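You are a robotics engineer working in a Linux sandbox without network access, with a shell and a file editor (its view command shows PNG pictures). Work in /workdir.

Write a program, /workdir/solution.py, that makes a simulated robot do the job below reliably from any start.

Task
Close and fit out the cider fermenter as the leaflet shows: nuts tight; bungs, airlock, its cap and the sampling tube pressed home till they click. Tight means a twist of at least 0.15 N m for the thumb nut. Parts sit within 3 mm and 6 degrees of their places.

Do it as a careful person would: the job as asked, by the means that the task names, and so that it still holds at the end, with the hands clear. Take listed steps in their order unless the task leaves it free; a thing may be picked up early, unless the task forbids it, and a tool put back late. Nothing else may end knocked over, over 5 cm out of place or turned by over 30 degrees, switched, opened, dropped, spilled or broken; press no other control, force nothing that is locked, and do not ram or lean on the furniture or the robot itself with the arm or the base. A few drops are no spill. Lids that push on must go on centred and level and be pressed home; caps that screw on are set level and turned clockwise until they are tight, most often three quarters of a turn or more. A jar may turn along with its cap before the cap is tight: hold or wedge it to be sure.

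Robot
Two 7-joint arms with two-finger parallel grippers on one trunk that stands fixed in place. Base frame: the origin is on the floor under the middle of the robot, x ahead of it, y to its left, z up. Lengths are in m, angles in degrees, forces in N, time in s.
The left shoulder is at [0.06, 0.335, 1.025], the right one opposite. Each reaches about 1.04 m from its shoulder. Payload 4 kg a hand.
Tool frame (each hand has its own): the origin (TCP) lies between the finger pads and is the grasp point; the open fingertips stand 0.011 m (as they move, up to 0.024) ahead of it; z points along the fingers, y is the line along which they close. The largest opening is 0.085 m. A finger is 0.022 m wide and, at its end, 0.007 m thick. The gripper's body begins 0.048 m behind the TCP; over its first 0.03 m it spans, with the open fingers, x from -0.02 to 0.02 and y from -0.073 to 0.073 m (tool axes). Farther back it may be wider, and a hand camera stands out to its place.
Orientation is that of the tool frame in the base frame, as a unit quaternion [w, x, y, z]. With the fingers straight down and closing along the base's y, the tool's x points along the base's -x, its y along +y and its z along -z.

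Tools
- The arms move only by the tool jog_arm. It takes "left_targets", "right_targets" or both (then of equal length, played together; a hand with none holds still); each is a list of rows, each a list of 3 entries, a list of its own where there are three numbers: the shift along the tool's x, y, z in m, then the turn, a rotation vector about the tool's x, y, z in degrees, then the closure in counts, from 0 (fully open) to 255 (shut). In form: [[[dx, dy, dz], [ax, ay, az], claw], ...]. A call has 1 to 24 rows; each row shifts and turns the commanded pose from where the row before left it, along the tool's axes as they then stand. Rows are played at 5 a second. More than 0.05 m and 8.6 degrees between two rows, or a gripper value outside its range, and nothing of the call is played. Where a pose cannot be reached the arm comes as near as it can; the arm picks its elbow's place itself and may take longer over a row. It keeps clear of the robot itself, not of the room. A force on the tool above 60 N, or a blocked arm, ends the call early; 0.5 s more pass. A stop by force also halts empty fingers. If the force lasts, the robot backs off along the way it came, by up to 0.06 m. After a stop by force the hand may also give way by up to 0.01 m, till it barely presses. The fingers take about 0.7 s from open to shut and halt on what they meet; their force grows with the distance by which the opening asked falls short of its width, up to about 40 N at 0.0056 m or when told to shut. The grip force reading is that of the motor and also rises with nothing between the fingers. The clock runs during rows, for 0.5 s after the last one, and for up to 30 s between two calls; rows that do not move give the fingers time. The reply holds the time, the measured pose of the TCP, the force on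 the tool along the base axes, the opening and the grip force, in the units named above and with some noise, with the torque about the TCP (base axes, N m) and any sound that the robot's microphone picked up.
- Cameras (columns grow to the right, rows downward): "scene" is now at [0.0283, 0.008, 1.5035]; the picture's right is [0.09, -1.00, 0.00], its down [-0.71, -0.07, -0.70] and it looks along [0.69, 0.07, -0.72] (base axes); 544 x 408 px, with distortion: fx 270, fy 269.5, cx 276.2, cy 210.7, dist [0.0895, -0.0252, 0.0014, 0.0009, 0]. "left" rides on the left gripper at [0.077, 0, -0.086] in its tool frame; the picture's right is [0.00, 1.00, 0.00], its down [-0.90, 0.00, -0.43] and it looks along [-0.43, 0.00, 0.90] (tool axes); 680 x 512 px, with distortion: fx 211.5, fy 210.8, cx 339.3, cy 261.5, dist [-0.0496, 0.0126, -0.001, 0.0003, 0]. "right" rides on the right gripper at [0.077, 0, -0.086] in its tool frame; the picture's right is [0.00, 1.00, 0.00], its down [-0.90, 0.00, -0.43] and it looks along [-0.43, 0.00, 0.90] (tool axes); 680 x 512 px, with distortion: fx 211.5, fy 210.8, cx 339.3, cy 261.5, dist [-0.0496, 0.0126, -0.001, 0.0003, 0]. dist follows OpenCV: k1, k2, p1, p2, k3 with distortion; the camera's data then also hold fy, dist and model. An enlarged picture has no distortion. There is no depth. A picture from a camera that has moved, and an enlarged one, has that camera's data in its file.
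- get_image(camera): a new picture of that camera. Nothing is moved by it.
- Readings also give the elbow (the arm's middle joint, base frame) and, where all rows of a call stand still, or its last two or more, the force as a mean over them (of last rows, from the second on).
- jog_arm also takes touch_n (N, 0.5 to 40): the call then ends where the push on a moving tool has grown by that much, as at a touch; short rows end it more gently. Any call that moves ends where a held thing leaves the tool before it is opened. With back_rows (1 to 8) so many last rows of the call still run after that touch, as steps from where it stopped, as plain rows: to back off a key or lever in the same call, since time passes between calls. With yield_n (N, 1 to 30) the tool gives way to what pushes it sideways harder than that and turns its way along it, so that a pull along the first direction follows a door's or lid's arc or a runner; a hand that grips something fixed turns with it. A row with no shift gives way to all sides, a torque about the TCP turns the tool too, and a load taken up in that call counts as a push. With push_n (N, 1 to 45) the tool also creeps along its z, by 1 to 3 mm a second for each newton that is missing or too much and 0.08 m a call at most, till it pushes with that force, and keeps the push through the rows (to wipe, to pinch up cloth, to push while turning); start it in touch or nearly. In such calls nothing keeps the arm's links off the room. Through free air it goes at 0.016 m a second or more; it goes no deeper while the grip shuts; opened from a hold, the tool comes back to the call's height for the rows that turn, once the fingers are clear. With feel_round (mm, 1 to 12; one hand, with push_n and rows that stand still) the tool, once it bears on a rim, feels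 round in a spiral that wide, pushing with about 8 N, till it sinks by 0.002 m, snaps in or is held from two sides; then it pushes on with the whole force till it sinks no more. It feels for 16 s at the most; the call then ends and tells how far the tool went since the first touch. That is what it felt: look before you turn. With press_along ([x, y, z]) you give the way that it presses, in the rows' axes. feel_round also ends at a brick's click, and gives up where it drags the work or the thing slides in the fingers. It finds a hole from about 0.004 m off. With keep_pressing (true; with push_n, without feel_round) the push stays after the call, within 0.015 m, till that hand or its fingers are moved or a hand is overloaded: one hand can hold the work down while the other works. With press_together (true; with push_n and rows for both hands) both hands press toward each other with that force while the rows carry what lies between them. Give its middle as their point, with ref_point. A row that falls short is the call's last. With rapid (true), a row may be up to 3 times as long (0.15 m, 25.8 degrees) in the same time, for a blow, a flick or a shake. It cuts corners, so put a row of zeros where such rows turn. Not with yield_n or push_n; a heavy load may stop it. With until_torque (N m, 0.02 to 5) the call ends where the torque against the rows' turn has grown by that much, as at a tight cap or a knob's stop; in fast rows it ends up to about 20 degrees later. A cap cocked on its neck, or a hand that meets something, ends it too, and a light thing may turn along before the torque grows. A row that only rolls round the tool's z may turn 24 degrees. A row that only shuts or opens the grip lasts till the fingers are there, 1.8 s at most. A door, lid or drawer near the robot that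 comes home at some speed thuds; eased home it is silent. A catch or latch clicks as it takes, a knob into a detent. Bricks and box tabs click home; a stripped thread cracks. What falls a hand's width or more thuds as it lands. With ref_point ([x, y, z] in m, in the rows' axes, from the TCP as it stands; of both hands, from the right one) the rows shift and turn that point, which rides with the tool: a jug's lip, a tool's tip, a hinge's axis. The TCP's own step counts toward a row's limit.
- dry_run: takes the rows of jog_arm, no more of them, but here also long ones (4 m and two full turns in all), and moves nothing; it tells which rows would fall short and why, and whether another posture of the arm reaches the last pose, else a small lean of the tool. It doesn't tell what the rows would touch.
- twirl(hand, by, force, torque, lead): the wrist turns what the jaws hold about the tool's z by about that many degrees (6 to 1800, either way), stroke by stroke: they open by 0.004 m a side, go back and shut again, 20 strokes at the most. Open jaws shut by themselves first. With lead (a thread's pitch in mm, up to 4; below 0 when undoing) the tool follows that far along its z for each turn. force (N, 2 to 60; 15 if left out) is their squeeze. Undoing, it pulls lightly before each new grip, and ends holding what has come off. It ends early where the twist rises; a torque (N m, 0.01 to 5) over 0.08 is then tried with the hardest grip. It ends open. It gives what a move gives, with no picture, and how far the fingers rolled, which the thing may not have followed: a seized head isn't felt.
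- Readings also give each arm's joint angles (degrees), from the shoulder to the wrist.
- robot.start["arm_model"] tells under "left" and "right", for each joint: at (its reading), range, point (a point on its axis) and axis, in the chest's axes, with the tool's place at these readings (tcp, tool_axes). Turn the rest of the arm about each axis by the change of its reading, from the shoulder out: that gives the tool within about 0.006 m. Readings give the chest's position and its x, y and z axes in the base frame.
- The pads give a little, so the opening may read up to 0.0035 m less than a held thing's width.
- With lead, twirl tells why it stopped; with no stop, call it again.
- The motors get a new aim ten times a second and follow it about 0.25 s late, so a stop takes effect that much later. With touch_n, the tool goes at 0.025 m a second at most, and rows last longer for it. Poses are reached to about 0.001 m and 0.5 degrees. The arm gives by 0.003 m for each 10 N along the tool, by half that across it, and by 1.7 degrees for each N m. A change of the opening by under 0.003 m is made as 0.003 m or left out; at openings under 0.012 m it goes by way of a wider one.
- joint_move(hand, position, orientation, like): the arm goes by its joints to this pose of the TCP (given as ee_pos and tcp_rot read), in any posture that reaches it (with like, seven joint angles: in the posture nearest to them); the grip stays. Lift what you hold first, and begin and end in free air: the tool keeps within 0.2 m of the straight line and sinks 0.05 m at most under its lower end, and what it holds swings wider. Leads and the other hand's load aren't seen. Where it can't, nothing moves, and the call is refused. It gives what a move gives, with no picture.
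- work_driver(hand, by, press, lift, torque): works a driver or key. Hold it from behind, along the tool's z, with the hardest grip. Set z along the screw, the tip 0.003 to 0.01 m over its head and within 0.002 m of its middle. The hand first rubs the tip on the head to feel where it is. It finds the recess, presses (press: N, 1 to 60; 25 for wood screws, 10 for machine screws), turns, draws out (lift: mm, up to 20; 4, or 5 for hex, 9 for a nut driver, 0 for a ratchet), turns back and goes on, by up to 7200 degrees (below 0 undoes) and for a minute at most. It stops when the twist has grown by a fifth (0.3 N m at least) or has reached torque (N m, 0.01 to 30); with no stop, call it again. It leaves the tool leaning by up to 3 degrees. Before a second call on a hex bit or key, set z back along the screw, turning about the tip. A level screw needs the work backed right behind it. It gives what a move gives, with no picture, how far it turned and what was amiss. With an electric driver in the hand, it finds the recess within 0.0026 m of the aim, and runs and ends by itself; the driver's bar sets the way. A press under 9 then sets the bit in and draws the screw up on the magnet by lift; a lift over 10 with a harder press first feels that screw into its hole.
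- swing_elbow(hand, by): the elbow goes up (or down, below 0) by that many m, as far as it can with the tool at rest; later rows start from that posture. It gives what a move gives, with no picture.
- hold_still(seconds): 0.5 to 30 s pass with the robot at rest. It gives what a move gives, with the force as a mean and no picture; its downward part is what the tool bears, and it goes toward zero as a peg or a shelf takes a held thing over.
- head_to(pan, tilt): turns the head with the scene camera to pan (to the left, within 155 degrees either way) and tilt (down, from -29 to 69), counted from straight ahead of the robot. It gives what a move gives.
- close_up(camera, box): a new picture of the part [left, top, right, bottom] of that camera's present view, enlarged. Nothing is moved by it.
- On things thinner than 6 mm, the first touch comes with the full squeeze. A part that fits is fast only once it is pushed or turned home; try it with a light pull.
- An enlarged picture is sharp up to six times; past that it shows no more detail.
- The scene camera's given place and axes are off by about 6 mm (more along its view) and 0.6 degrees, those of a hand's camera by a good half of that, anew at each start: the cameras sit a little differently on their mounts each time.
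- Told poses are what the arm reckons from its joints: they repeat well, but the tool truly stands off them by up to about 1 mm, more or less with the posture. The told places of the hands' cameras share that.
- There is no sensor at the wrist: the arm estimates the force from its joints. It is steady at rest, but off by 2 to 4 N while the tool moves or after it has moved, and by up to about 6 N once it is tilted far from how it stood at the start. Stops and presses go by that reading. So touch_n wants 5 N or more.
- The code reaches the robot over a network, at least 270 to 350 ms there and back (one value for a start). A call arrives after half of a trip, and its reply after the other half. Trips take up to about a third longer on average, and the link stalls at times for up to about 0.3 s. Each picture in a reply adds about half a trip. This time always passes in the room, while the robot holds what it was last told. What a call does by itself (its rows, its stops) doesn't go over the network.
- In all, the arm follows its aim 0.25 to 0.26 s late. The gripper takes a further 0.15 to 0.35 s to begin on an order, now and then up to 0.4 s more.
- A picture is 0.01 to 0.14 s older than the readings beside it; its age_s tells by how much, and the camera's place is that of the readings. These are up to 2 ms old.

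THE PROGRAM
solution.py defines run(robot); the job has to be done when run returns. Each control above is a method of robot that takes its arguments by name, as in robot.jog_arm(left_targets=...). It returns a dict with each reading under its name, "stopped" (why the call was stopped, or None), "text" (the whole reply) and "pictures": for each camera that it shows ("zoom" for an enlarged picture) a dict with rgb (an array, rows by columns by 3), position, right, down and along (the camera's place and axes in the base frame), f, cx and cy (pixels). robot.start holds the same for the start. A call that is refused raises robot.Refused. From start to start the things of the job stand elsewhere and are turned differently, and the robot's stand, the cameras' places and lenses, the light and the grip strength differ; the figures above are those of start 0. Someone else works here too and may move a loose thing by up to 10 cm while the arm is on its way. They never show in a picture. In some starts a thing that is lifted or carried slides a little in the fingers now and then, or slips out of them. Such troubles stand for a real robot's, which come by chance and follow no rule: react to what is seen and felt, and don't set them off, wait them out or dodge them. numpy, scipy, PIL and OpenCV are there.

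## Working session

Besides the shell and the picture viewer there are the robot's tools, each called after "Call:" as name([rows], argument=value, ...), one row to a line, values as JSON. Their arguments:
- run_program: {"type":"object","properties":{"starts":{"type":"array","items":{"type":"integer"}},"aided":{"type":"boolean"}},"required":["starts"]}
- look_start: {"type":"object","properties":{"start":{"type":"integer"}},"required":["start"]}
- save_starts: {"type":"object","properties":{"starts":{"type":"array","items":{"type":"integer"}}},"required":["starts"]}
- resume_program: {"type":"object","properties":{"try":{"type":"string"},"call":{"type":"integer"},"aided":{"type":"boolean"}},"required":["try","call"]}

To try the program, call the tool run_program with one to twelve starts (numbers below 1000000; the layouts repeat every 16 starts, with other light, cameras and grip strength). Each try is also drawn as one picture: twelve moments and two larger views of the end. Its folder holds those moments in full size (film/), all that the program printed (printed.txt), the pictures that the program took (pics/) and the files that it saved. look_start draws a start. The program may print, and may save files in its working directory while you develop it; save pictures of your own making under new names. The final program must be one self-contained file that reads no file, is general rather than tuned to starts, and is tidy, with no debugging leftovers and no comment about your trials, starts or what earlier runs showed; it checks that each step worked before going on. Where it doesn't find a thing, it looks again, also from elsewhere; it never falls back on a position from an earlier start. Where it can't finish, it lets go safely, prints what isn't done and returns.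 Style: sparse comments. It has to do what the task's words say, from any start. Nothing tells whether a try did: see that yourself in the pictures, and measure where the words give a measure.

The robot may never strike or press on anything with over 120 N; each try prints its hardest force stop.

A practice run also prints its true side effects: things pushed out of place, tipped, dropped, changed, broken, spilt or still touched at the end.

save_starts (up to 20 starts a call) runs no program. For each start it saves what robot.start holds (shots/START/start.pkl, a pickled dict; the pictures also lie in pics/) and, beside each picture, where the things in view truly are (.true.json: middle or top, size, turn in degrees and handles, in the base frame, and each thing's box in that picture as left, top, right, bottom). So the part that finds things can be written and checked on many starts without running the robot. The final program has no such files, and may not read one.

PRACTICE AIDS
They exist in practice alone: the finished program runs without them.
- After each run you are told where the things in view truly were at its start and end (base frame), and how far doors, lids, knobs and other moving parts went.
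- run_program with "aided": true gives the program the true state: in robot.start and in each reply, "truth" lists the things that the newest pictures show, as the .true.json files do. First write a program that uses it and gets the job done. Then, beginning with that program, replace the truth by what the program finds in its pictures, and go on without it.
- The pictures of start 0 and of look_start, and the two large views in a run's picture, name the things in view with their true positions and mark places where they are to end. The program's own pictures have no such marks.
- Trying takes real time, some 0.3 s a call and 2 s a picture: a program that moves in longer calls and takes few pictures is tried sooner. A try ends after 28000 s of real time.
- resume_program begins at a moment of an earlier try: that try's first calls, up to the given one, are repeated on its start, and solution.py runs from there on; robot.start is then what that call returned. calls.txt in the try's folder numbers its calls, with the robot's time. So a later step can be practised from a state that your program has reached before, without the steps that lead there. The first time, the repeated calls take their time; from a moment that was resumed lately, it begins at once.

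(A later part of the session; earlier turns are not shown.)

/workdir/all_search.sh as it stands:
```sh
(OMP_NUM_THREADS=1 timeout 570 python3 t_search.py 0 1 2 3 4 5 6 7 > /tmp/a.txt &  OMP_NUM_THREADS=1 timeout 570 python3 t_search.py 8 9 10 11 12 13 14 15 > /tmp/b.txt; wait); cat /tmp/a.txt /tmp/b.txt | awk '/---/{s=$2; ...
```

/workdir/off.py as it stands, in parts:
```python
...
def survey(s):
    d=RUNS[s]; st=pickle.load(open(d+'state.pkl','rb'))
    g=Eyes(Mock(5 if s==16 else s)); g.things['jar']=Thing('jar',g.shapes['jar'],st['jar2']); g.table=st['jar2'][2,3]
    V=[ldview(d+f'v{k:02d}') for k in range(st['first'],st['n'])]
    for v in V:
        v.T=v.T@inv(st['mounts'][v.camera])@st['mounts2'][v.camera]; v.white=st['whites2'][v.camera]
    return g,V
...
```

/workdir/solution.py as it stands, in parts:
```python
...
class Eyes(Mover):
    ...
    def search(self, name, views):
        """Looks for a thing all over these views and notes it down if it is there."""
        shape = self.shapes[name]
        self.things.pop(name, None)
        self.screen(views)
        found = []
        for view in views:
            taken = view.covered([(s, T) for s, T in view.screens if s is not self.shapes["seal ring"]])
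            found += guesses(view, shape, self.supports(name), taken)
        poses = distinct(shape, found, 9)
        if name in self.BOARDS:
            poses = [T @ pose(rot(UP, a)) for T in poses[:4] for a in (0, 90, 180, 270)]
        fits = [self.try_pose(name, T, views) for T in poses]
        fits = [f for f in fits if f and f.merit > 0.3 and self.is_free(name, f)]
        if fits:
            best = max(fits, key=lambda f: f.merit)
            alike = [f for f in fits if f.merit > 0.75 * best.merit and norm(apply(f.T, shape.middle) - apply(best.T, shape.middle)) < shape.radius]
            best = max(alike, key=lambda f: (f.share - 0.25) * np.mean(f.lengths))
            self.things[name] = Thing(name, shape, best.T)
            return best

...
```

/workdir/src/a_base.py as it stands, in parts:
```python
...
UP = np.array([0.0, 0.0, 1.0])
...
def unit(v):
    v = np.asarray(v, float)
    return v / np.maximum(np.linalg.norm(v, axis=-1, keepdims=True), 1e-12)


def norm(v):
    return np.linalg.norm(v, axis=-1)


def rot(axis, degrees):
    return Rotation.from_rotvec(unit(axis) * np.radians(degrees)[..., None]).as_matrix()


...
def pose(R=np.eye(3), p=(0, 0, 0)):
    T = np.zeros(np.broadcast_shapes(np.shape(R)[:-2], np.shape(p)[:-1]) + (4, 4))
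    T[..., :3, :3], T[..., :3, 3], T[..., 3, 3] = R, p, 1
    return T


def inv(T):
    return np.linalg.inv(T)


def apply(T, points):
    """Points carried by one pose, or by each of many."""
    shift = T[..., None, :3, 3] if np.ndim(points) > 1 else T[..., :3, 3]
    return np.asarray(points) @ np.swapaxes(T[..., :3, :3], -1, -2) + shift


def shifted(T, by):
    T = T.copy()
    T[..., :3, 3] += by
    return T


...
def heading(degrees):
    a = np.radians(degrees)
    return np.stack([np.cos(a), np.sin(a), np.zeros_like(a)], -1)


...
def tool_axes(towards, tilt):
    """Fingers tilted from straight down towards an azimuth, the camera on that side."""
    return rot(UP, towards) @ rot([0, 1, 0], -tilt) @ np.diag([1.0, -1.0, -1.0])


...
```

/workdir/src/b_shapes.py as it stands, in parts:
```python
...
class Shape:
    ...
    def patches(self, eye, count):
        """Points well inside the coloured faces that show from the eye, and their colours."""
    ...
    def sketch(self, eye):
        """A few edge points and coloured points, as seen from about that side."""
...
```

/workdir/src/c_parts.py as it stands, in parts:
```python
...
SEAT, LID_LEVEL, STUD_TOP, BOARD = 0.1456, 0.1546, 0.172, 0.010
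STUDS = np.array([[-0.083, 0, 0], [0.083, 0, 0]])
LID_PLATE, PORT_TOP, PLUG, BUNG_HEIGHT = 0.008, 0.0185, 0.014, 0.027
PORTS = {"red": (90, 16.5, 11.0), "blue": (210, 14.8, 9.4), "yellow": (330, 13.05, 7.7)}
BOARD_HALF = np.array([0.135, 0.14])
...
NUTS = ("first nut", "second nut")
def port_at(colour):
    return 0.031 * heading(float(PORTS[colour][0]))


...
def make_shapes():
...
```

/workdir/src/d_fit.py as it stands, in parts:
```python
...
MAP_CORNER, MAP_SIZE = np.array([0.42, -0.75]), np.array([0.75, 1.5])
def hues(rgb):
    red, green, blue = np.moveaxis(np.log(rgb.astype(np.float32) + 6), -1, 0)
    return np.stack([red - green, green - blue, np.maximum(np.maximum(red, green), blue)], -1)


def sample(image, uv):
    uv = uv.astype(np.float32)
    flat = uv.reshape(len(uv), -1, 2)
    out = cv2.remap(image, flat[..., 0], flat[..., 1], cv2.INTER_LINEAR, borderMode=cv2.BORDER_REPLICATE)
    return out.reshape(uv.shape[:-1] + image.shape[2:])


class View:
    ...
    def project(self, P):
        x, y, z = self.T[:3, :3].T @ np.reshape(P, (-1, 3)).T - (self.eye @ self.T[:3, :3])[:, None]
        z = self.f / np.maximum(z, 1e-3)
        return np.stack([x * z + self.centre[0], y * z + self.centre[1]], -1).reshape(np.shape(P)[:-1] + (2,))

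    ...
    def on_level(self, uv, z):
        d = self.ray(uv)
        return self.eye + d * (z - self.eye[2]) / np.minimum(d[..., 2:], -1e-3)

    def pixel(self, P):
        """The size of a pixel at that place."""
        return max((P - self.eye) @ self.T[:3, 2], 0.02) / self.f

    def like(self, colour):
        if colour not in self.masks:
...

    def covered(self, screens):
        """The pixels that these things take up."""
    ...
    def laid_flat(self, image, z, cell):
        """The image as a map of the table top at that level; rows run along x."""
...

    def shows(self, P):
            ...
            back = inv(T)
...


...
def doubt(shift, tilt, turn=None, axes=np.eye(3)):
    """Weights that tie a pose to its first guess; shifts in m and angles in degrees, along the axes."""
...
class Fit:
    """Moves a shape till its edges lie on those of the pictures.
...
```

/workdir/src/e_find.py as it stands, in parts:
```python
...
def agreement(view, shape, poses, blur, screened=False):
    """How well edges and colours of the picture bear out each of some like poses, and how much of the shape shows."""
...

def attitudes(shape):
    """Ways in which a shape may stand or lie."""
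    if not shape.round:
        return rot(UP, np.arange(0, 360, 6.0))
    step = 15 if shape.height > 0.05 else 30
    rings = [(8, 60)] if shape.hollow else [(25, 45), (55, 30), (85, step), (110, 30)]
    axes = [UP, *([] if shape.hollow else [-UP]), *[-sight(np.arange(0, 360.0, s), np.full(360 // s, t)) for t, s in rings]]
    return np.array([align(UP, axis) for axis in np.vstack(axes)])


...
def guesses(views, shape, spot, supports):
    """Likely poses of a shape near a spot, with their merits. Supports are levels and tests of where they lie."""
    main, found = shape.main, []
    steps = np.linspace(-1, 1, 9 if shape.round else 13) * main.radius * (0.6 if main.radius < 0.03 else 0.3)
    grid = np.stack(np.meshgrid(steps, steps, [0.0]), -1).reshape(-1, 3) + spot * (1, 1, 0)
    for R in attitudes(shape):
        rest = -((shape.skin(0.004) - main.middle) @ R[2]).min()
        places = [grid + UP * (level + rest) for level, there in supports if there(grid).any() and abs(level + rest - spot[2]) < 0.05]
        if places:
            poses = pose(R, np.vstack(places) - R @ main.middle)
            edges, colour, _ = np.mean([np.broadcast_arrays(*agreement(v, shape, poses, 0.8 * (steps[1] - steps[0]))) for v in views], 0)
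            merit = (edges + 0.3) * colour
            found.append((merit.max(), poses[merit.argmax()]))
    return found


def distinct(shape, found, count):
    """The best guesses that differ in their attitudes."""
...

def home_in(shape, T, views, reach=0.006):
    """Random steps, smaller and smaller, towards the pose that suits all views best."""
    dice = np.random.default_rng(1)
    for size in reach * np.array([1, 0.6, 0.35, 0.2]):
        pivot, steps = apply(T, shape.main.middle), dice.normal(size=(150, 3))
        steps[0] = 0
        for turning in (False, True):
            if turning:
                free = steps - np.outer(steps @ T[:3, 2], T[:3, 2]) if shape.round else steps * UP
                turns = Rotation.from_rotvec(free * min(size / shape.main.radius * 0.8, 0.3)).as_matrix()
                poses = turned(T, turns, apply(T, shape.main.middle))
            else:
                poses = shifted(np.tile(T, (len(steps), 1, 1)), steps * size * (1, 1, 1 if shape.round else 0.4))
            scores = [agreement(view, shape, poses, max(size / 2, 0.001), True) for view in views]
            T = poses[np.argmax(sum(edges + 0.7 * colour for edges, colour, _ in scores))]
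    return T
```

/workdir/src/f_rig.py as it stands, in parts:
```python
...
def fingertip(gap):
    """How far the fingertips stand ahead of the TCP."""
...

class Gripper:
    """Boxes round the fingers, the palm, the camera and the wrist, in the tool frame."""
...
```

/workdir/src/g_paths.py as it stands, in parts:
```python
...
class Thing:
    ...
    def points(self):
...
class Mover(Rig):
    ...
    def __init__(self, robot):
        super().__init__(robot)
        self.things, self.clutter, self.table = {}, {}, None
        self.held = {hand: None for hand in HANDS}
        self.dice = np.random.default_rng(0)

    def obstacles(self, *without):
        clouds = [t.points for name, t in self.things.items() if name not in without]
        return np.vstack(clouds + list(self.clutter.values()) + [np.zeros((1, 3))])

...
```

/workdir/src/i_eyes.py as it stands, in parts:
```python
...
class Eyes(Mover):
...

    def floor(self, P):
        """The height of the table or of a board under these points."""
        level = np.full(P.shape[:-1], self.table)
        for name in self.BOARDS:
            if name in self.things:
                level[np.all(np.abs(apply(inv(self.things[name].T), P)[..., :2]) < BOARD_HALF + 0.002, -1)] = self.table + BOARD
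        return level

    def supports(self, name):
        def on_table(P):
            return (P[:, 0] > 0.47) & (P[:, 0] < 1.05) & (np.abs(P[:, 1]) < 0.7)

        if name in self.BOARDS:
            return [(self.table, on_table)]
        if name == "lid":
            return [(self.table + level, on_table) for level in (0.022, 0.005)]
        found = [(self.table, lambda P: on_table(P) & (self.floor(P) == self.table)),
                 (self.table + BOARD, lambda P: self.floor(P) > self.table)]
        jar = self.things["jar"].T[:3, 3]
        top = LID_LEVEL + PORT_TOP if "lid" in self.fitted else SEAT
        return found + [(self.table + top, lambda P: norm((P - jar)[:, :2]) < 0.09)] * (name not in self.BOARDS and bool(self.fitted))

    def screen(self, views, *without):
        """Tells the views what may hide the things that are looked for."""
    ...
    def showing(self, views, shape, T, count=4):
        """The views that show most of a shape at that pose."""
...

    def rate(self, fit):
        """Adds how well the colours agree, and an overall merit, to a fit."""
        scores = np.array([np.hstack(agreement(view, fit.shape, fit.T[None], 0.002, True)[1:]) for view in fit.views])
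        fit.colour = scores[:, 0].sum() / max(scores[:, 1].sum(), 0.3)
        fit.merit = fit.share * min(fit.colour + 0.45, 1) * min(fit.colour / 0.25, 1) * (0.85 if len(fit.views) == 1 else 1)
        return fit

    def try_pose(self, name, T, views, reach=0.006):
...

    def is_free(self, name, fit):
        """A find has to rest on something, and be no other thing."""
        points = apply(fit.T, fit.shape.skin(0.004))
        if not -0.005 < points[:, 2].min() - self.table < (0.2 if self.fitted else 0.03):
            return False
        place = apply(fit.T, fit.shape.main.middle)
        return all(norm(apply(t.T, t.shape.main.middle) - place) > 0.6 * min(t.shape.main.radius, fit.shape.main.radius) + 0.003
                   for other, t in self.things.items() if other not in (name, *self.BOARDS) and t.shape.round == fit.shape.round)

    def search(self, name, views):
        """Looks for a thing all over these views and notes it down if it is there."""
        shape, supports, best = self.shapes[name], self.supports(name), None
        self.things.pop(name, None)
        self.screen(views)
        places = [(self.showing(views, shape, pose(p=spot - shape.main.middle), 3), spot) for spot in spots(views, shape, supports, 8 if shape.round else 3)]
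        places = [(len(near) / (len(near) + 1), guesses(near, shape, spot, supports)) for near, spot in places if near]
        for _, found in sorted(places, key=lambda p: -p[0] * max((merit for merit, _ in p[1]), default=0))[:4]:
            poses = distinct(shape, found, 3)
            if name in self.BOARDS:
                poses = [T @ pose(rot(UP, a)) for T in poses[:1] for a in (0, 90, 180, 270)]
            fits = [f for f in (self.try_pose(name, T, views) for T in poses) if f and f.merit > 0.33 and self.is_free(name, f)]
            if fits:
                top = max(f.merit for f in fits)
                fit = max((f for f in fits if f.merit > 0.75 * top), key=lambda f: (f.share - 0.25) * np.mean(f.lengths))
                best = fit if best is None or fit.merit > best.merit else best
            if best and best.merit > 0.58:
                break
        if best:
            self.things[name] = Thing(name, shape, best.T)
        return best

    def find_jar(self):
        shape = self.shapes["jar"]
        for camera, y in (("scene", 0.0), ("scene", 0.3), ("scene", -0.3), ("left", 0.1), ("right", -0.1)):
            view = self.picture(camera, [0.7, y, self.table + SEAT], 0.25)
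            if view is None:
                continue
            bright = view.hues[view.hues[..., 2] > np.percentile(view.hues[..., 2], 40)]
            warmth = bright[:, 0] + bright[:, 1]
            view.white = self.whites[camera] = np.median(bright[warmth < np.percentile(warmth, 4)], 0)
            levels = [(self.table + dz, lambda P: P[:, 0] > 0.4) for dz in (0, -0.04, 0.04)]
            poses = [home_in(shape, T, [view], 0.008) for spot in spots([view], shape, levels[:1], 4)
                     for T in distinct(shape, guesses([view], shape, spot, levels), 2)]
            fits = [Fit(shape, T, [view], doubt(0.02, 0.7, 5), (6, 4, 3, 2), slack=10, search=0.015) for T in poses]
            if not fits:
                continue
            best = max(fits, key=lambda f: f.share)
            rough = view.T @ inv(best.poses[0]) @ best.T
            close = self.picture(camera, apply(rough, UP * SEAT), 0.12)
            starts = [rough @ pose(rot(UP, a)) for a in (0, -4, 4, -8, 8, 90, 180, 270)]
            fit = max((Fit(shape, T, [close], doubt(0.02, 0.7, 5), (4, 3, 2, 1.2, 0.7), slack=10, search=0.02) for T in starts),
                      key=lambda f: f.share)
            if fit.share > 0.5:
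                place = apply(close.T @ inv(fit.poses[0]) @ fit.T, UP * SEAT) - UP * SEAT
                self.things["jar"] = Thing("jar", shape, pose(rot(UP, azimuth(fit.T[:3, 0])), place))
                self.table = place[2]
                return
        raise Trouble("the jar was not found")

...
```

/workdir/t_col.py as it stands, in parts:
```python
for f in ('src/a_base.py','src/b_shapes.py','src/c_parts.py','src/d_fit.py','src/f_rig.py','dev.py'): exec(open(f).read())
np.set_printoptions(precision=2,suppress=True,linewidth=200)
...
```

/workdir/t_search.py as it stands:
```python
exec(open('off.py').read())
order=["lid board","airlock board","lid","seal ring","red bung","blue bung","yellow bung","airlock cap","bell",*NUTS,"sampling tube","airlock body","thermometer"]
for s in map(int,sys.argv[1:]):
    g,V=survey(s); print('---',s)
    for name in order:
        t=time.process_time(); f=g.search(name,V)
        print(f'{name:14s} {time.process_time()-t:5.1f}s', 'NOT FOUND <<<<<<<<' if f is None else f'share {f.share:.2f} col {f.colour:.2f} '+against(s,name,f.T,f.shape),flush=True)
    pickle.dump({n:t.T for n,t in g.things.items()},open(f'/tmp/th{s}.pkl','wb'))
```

```bash
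cd /workdir && export OMP_NUM_THREADS=1; python3 - <<'E'
s=open('src/i_eyes.py').read()
s=s.replace("def floor(self, P):","def floor(self, P, margin=0.002):").replace("< BOARD_HALF + 0.002, -1)]","< BOARD_HALF + margin, -1)]")
s=s.replace("""(self.floor(P) == self.table)),
                 (self.table + BOARD, lambda P: self.floor(P) > self.table)]""","""(self.floor(P, -0.015) == self.table)),
                 (self.table + BOARD, lambda P: self.floor(P, 0.015) > self.table)]""")
s=s.replace("if not -0.005 < points[:, 2].min()","if not -0.012 < points[:, 2].min()")
old=s[s.index("    def rate(self, fit):"):s.index("    def is_free(")]
new='''    def try_pose(self, name, T, views, reach=0.006, upright=False):
        shape = self.shapes[name]
        views = self.showing(views, shape, T, 4 if shape.round else 6)
        if not views:
            return None
        T = home_in(shape, T, views, reach, not upright)
        ties = doubt(0.005, 1 if upright else 15, 0.1, T[:3, :3]) if shape.round else doubt(0.005, 2 if name == "lid" else 0.1, 3)
        fit = Fit(shape, T, views, ties, reaches=(2, 1.5, 1, 0.7))
        if name in ("bell", "airlock cap") and mouth_sign(views, shape, fit.T) < 0:
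            fit = Fit(shape, fit.T @ pose(rot([1, 0, 0], 180.0), UP * shape.height), views, ties, reaches=(1, 0.7))
        scores = np.array([np.hstack(agreement(view, shape, fit.T[None], 0.002, True)[1:]) for view in views])
        fit.colour = scores[:, 0].sum() / max(scores[:, 1].sum(), 0.3)
        fit.merit = fit.share * colour_factor(fit.colour) * (0.85 if len(views) == 1 else 1) * (1.04 if upright else 1)
        return fit

'''
s=s.replace(old,new)
s=s.replace('''            fits = [f for f in (self.try_pose(name, T, views) for T in poses) if f and f.merit > 0.33 and self.is_free(name, f)]
''','''            fits = [self.try_pose(name, T, views) for T in poses]
            if shape.round:
                standing = [f for f in found if abs(f[1][2, 2]) > 0.999 and f[0] > 0.6 * max(merit for merit, _ in found)]
                fits += [self.try_pose(name, T, views, 0.004, True) for T in distinct(shape, standing, 2)]
            fits = [f for f in fits if f and f.merit > 0.33 and self.is_free(name, f)]
''')
s=s.replace("key=lambda f: (f.share - 0.25) * np.mean(f.lengths))","key=lambda f: (f.merit - 0.25) * np.mean(f.lengths))")
open('src/i_eyes.py','w').write(s)
s=open('src/e_find.py').read()
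s=s.replace("            merit = (edges + 0.3) * colour\n","            merit = (edges + 0.2) * (colour_factor(colour) + 0.3 * colour)\n")
s=s.replace("def attitudes(shape):",'''def colour_factor(share):
    return np.minimum(share + 0.45, 1) * np.minimum(share / 0.25, 1)


def mouth_sign(views, shape, T):
    """Above zero if the ends of a cup are dark and light as its pose demands."""
    vote = 0.0
    for view in views:
        facing = unit(view.eye - apply(T, shape.middle)) @ T[:3, 2]
        end = apply(T, 0.003 * heading(np.arange(0, 360, 60.0)) + UP * shape.height * (facing > 0))
        wall = apply(T, shape.sketch(apply(inv(T), view.eye))[2])
        if view.shows(end).all() and len(wall):
            inside, around = (sample(view.hues[..., 2], view.project(P)[None]) for P in (end, wall))
            vote += facing * np.clip(np.median(inside) - np.percentile(around, 80) + 0.45, -0.3, 0.3)
    return vote


def attitudes(shape):''')
s=s.replace("def home_in(shape, T, views, reach=0.006):","def home_in(shape, T, views, reach=0.006, turn=True):").replace("for turning in (False, True):","for turning in {False, turn}:")
open('src/e_find.py','w').write(s)
E
bash all_search.sh; grep -E "<<<|therm|bell" /tmp/c.txt; awk '{for(i=1;i<=NF;i++) if($i~/^[0-9.]+s$/) t+=$i} END{print t/16}' /tmp/c.txt
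```

```text
0: seal ring        1.0s share 0.61 col 0.64 err [ 3.  -0.1 -2.9] tilt 8/8  <<<<<<<<
0: bell             1.2s share 0.55 col 0.89 err [ 1.6  0.3 -3.1] tilt 0/0
0: thermometer      3.0s share 0.46 col 0.52 err [ 1.3  1.6 -1.2] tilt 83/81
1: bell             1.0s share 0.53 col 0.83 err [ 0.1 -0.1 -0.8] tilt 0/0
1: thermometer      3.5s share 0.56 col 0.46 err [ 0.1 -0.3 -0. ] tilt 86/86
2: bell             1.3s share 0.53 col 0.83 err [ 0.  -0.9 -1.5] tilt 1/0
2: thermometer      3.5s share 0.61 col 0.32 err [ 0.3 -1.  -0.9] tilt 180/180
3: bell             1.9s share 0.54 col 0.96 err [ 0.5  0.2 -2.5] tilt 0/0
3: sampling tube    2.2s NOT FOUND <<<<<<<<
3: thermometer      3.1s share 0.58 col 0.44 err [ 0.3  0.1 -0.5] tilt 87/86
4: bell             1.7s share 0.53 col 0.88 err [-0.6  0.2 -0.1] tilt 1/0
4: thermometer      3.5s share 0.43 col 0.48 err [-0.2  0.4  1.6] tilt 81/80
5: bell             1.4s share 0.66 col 0.86 err [ 0.1  0.2 -0.7] tilt 0/0
5: thermometer      4.4s share 0.59 col 0.31 err [-0.3  0.6 -1. ] tilt 180/180
6: bell             1.3s share 0.70 col 0.95 err [ 0.5  0.9 -1.2] tilt 1/0
6: thermometer      4.0s share 0.55 col 0.37 err [ 0.1  0.1 -1.3] tilt 180/180
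7: bell             1.2s share 0.65 col 0.99 err [-0.1  0.1 -0.9] tilt 1/0
7: thermometer      3.8s share 0.53 col 0.53 err [-0.5  0.8  1.8] tilt 73/70
8: bell             1.3s share 0.56 col 0.96 err [ 0.5 -1.1 -1.1] tilt 0/0
8: thermometer      1.8s share 0.62 col 0.48 err [-0.  -0.7 -1.9] tilt 179/180
9: seal ring        1.5s share 0.48 col 0.62 err [ 1.1 -0.2 -4.5] tilt 10/7  <<<<<<<<
9: bell             1.2s share 0.54 col 0.93 err [ 0.3  0.2 -2.2] tilt 0/0
9: thermometer      3.3s share 0.55 col 0.43 err [ 1.2 -0.9 -0.4] tilt 81/81
10: bell             1.1s share 0.71 col 1.00 err [-0.1  1.6  0.1] tilt 91/89
10: thermometer      3.3s share 0.56 col 0.37 err [0.5 1.5 0.8] tilt 180/180
11: bell             1.3s share 0.57 col 0.92 err [-0.2  0.1  0.4] tilt 0/0
11: thermometer      3.4s share 0.48 col 0.64 err [-0.3 -0.4  2.1] tilt 82/81
12: seal ring        1.0s share 0.85 col 0.96 err [ 2.   0.5 -3.6] tilt 0/0  <<<<<<<<
12: bell             1.3s share 0.59 col 0.91 err [ 1.5  0.6 -3.2] tilt 1/0
12: thermometer      3.5s share 0.52 col 0.45 err [ 0.9  0.3 -2.4] tilt 75/75
13: bell             1.4s share 0.55 col 0.92 err [ 1.1 -0.2 -0. ] tilt 1/0
13: thermometer      3.6s share 0.53 col 0.59 err [1.  0.2 0.6] tilt 76/75
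14: bell             1.3s share 0.53 col 0.88 err [ 1.  -0.4 -2.3] tilt 0/0
14: thermometer      3.8s share 0.53 col 0.51 err [ 2.  -0.2 -0.4] tilt 80/81
15: bell             1.1s share 0.59 col 0.96 err [-0.5  0.4 -0.7] tilt 89/89
15: thermometer      1.7s share 0.59 col 0.62 err [ 0.1 -0.4  0.3] tilt 78/77
29.3625
```

```bash
cd /workdir && export OMP_NUM_THREADS=1; python3 - <<'E'
s=open('src/i_eyes.py').read()
s=s.replace('''    def find_jar(self):''','''    def map_clutter(self, views):
        """Notes where things lie that are no part of the job: low ones such as a cloth, and upright sheets."""
        self.screen(views)
        cell, images = 0.006, []
        for view in views:
            free = ~view.covered([(s, T) for s, T in view.screens if s.solid])
            known = np.max([view.like(colour) for colour in ("wood", "board", "orange")], 0)
            width = int(0.012 / view.pixel(view.on_level(view.size / 2, self.table))) | 1
            strange = cv2.blur((1 - known) * free, (width, width)) > 0.35
            paper = view.patches(ndimage.binary_opening(free & (view.like("white") > 0.5), iterations=2), self.table, 0.005)
            images.append(np.dstack([strange & free, paper & free, free]).astype(np.float32))
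        clouds = [np.zeros((0, 3))]
        for rise in np.arange(0.004, 0.06, 0.008):
            strange, paper, seen = np.moveaxis(sum(v.laid_flat(image, self.table + rise, cell) for v, image in zip(views, images)), -1, 0)
            for votes, tops in ((strange, [rise]), (paper, np.arange(0.01, 0.36, 0.012) if rise < 0.005 else [])):
                labels = ndimage.label(ndimage.binary_opening((seen > 1) & (votes > 0.7 * seen), iterations=2))[0]
                mask = ndimage.binary_fill_holes((np.bincount(labels.ravel()) * cell ** 2 > 0.003)[labels] & (labels > 0))
                mask = ndimage.binary_dilation(mask)
                shell = mask if len(tops) == 1 and rise > 0.05 else mask & ~ndimage.binary_erosion(mask, iterations=2 if len(tops) > 1 else 3)
                xy = MAP_CORNER + np.argwhere(shell) * cell
                xy = xy[(xy[:, 0] > 0.56) & (np.abs(xy[:, 1]) < 0.62)]
                clouds += [np.column_stack([xy, np.full(len(xy), self.table + top)]) for top in tops]
        self.clutter = np.vstack(clouds)

    def find_jar(self):''')
open('src/i_eyes.py','w').write(s)
s=open('src/g_paths.py').read()
s=s.replace("self.things, self.clutter, self.table = {}, {}, None","self.things, self.clutter, self.table = {}, np.zeros((0, 3)), None").replace("clouds + list(self.clutter.values()) + [np.zeros((1, 3))]","clouds + [self.clutter, np.zeros((1, 3))]")
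open('src/g_paths.py','w').write(s)
E
cat >> off.py <<'E'
def known(s,g):
    for n,T in pickle.load(open(f'/tmp/th{s}.pkl','rb')).items(): g.things[n]=Thing(n,g.shapes[n],T)
E
cat > t_clut.py <<'E'
exec(open('off.py').read())
ims=[]
for s in range(16):
    g,V=survey(s); known(s,g); t=time.process_time(); g.map_clutter(V); print(s,len(g.clutter),round(time.process_time()-t,1),end='; ')
    pickle.dump(g.clutter,open(f'/tmp/cl{s}.pkl','wb'))
    a=sum(v.laid_flat(np.dstack([v.rgb[:,:,::-1],np.ones(v.rgb.shape[:2])]).astype(np.float32),g.table+0.015,0.004) for v in V)
    im=(a[...,:3]/np.maximum(a[...,3:],1)).astype(np.uint8)
    for p in g.clutter:
        i,j=((p[:2]-MAP_CORNER)/0.004).astype(int); h=p[2]-g.table
        im[i,j]=(255,0,0) if h>0.06 else (0,255,255) if h>0.04 else (0,255,0)
    ims.append(im[::-1,::-1][15:,20:-20])
cv2.imwrite('/tmp/m.png',np.vstack([np.hstack(ims[k:k+4]) for k in range(0,16,4)]))
E
python3 t_clut.py
```

```text
0 17918 1.7; 1 17426 1.5; 2 21663 1.5; 3 18407 1.5; 4 8565 1.5; 5 18726 1.5; 6 19719 1.5; 7 22653 1.5; 8 21235 1.5; 9 18832 1.5; 10 22872 1.5; 11 24553 1.5; 12 18270 1.5; 13 18481 1.5; 14 20209 1.5; 15 16854 1.5; 
```

View /tmp/m.png

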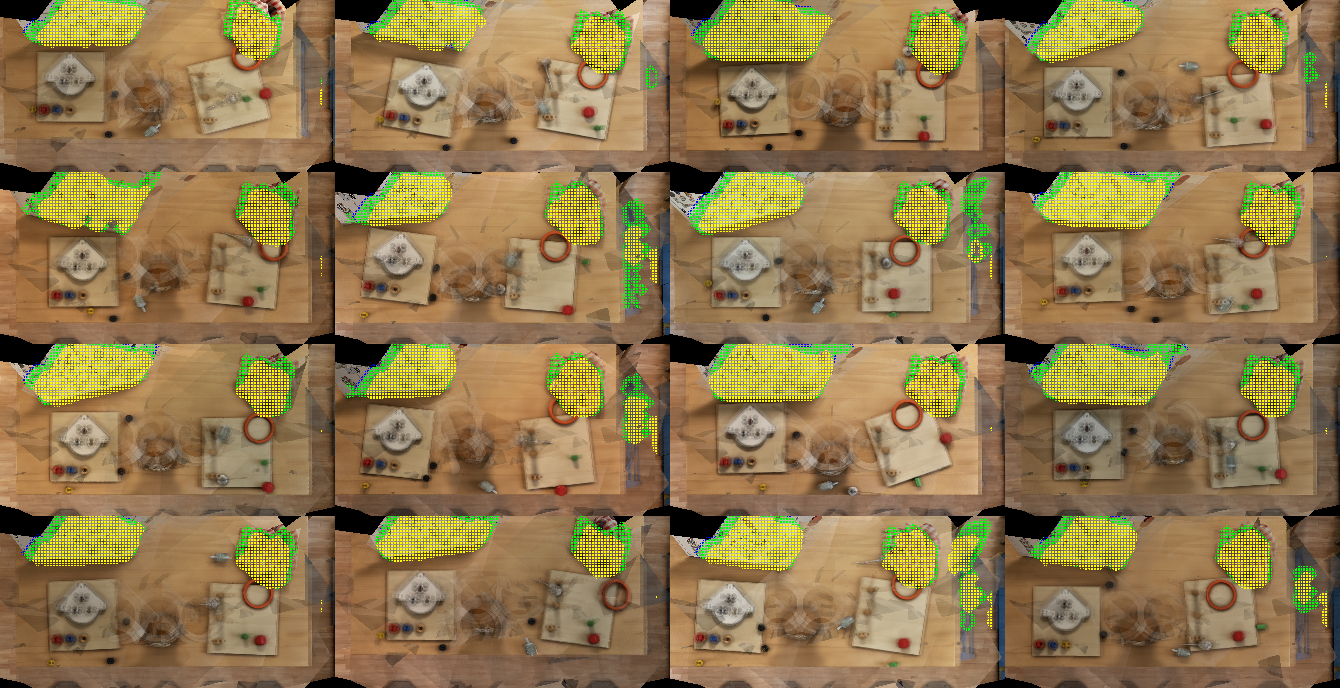

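```bash
cd /workdir && export OMP_NUM_THREADS=1; python3 - <<'E'
s=open('src/i_eyes.py').read()
old=s[s.index("        clouds = [np.zeros((0, 3))]\n"):s.index("        self.clutter = np.vstack(clouds)")]
new='''        clouds = [np.zeros((0, 3))]
        for k, rise in enumerate(np.arange(0.004, 0.056, 0.008)):
            strange, paper, seen = np.moveaxis(sum(v.laid_flat(image, self.table + rise, cell) for v, image in zip(views, images)), -1, 0)
            labels, count = ndimage.label(ndimage.binary_opening((seen > 1) & (strange > 0.7 * seen), iterations=2))
            for mask in (labels == n + 1 for n in range(count)):
                sheet = paper[mask].sum() > 0.3 * seen[mask].sum()
                if mask.sum() * cell ** 2 > 0.003 and not (sheet and k):
                    mask = ndimage.binary_dilation(ndimage.binary_fill_holes(mask))
                    if rise < 0.05:
                        mask &= ~ndimage.binary_erosion(mask, iterations=1 if sheet else 3)
                    xy = MAP_CORNER + np.argwhere(mask) * cell
                    xy = xy[(xy[:, 0] > 0.56) & (np.abs(xy[:, 1]) < 0.62)]
                    clouds += [np.column_stack([xy, np.full(len(xy), self.table + z)]) for z in (np.arange(0.005, 0.36, 0.015) if sheet else [rise])]
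'''
s=s.replace(old,new); open('src/i_eyes.py','w').write(s)
s=open('src/c_parts.py').read()
s+='''

class Fitting:
    """Where a part belongs on the one that takes it, how deep it goes in, and where it may be held.

    Bands are (bottom, top, width) or (bottom, top, width, x, y); spares serve only to pass the part to the other hand.
    Fingers stay above the level "keep" of the part when it is released."""

    def __init__(self, parent, at, entry, keep, bands, spares=(), lean=60, pressed=False):
        self.parent, self.at, self.entry, self.keep = parent, pose(p=at), entry / 1000, keep / 1000
        self.bands, self.spares, self.lean, self.pressed = list(bands), list(spares), lean, pressed


def make_fittings():
    collars = [(8.1, 18.5, 2 * PORTS[c][1], *port_at(c)[:2] * 1000) for c in PORTS]
    fittings = {
        "seal ring": Fitting("jar", UP * SEAT, 3, 1.5, [(0, 8.8, 11.2, 0, 54.6)], lean=40),
        "lid": Fitting("jar", UP * LID_LEVEL, 20.4, 8.1, collars, lean=40),
    }
    for name, stud in zip(NUTS, STUDS):
        fittings[name] = Fitting("jar", stud + UP * (LID_LEVEL + LID_PLATE), 9.4, 0, [(6, 18, 25.8)], [(0, 6, 14)], lean=20)
    for colour, head in (("red", 30), ("blue", 25.8), ("yellow", 22.6)):
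        fittings[colour + " bung"] = Fitting("lid", port_at(colour) + UP * (PORT_TOP - PLUG), 14, 14.5, [(14, 26, head)],
                                             [(5, 14, 2 * PORTS[colour][2])], pressed=True)
    stem = [(z, z + 28, 4) for z in (12, 40, 68)]
    fittings.update({
        "airlock body": Fitting("red bung", UP * 0.004, 23, 24, [(29, 50, 32), (45, 66, 32)], [(3, 23, 8)], pressed=True),
        "bell": Fitting("airlock body", UP * 0.043, 23, 21, [(17, 34, 19.2)], [(0, 17, 19.2)], lean=90),
        "airlock cap": Fitting("airlock body", UP * 0.058, 8, -5, [(0, 23, 39)], pressed=True),
        "thermometer": Fitting("blue bung", UP * -0.069, 96, 97, [(104, 116, 38)], stem, lean=70),
        "sampling tube": Fitting("yellow bung", UP * -0.061, 88, 89, [(88, 107, 16)], [(z, z + 28, 7) for z in (30, 58)], pressed=True),
    })
    return fittings
'''
open('src/c_parts.py','w').write(s)
E
cat > src/h_grips.py <<'E'


# ---------------------------------------------------------------- choosing grips

SPINS = pose(rot(UP, np.arange(0, 360, 15.0)))
PLAY = 0.005


def backed(T, by):
    return shifted(T, -by * T[..., :3, 2])


class Grips:
    """Ways to take a part between the pads: tool poses in the part's frame, their widths and their faults."""

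    def __init__(self, G, width, cost, kind):
        self.G, self.width, self.cost, self.kind = G, width, cost, kind
        self.tips = np.array([[[x, y * (w / 2 + 0.004), fingertip(w) - z] for x in (-0.011, 0.011) for y in (-1, 1) for z in (0, 0.036)]
                              for w in width]).reshape(-1, 8, 3)

    def only(self, chosen):
        return Grips(self.G[chosen], self.width[chosen], self.cost[chosen], self.kind[chosen])

    def lowest(self):
        return (self.tips @ self.G[:, 2, :3, None])[..., 0].min(1) + self.G[:, 2, 3]

    @classmethod
    def on_bands(cls, shape, bands):
        tilts = [0, 5, 10, 15, 20, 27, 35, 45, 60, 75, 90, 105, 120, 135, 150, 165] if shape.round else [0, 8, 14, 20, 28]
        tilts += [-t for t in tilts[1:]] + [180] * shape.round
        asides, depths = (0, -3, 3, -6, 6, -10, 10, -14, 14), (-5, -3, -1, 0.5, 2, 3.5, 5, 7, 9, 12, 15)
        offsets, found = np.array([[x, 0, -d] for x in asides for d in depths]) / 1000, []
        for band in np.array([[*b, 0, 0][:5] for b in bands]) / 1000:
            length, width, centre = band[1] - band[0], band[2], np.array([*band[3:], band[:2].mean()])
            hand, skin = Gripper(width + 0.002), shape.skin(0.005)
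            for tilt in tilts:
                R = tool_axes(0.0, float(tilt))
                x, _, z = np.moveaxis(offsets[:, None] + np.linspace(-0.5, 0.5, 40)[:, None] * length * R[2], -1, 0)
                inside = np.minimum(0.011 - np.abs(x), np.minimum(-z, 0.034 + z))
                contact = length * np.clip(0.5 + inside / 0.001, 0, 1).mean(1)
                cost = 2.5 * np.maximum(1 - contact / 0.014, 0) ** 2 + np.maximum(1 - inside.max(1) / 0.007, 0) ** 2 + np.abs(offsets[:, 0]) * 10
                G = pose(R, -(offsets + UP * fingertip(width)) @ R.T)
                order = [k for k in np.argsort(cost) if contact[k] > 0.004 and inside[k].max() > 0.003 and (shape.round or not offsets[k, 0])]
                for spun in pose(p=centre) @ SPINS[:1 if shape.round else None]:
                    levers = 0 if shape.round else 25 * abs((shape.middle * (1, 0.5, 1) - centre) @ spun[:3, 0])
                    near = skin[norm(skin - centre) < 0.12]
                    near = near[(np.abs((near - centre) @ spun[:3, 1]) > width / 2 + 0.0005) | (norm(near - centre) > 0.03)][::2]
                    kind = len(found) and found[-1][3] + 1
                    found += [(spun @ G[k], width, cost[k] + levers, kind) for k in order]
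        return cls(*map(np.array, zip(*found)))
E
python3 - <<'E'
exec(open('/workdir/off.py').read())
S,F=make_shapes(),make_fittings()
for n,f in F.items():
    t=time.process_time(); g=Grips.on_bands(S[n],f.bands); print(n,len(g.G),(g.lowest()>f.keep).sum(),round(time.process_time()-t,2))
E
```

```text
seal ring 1428 72 0.03
lid 5832 1800 0.18
first nut 1606 681 0.03
second nut 1606 681 0.03
red bung 1606 293 0.03
blue bung 1606 293 0.03
yellow bung 1606 293 0.03
airlock body 4140 2897 0.08
bell 1942 361 0.06
airlock cap 2094 1221 0.04
thermometer 1606 744 0.03
sampling tube 2016 708 0.04
```

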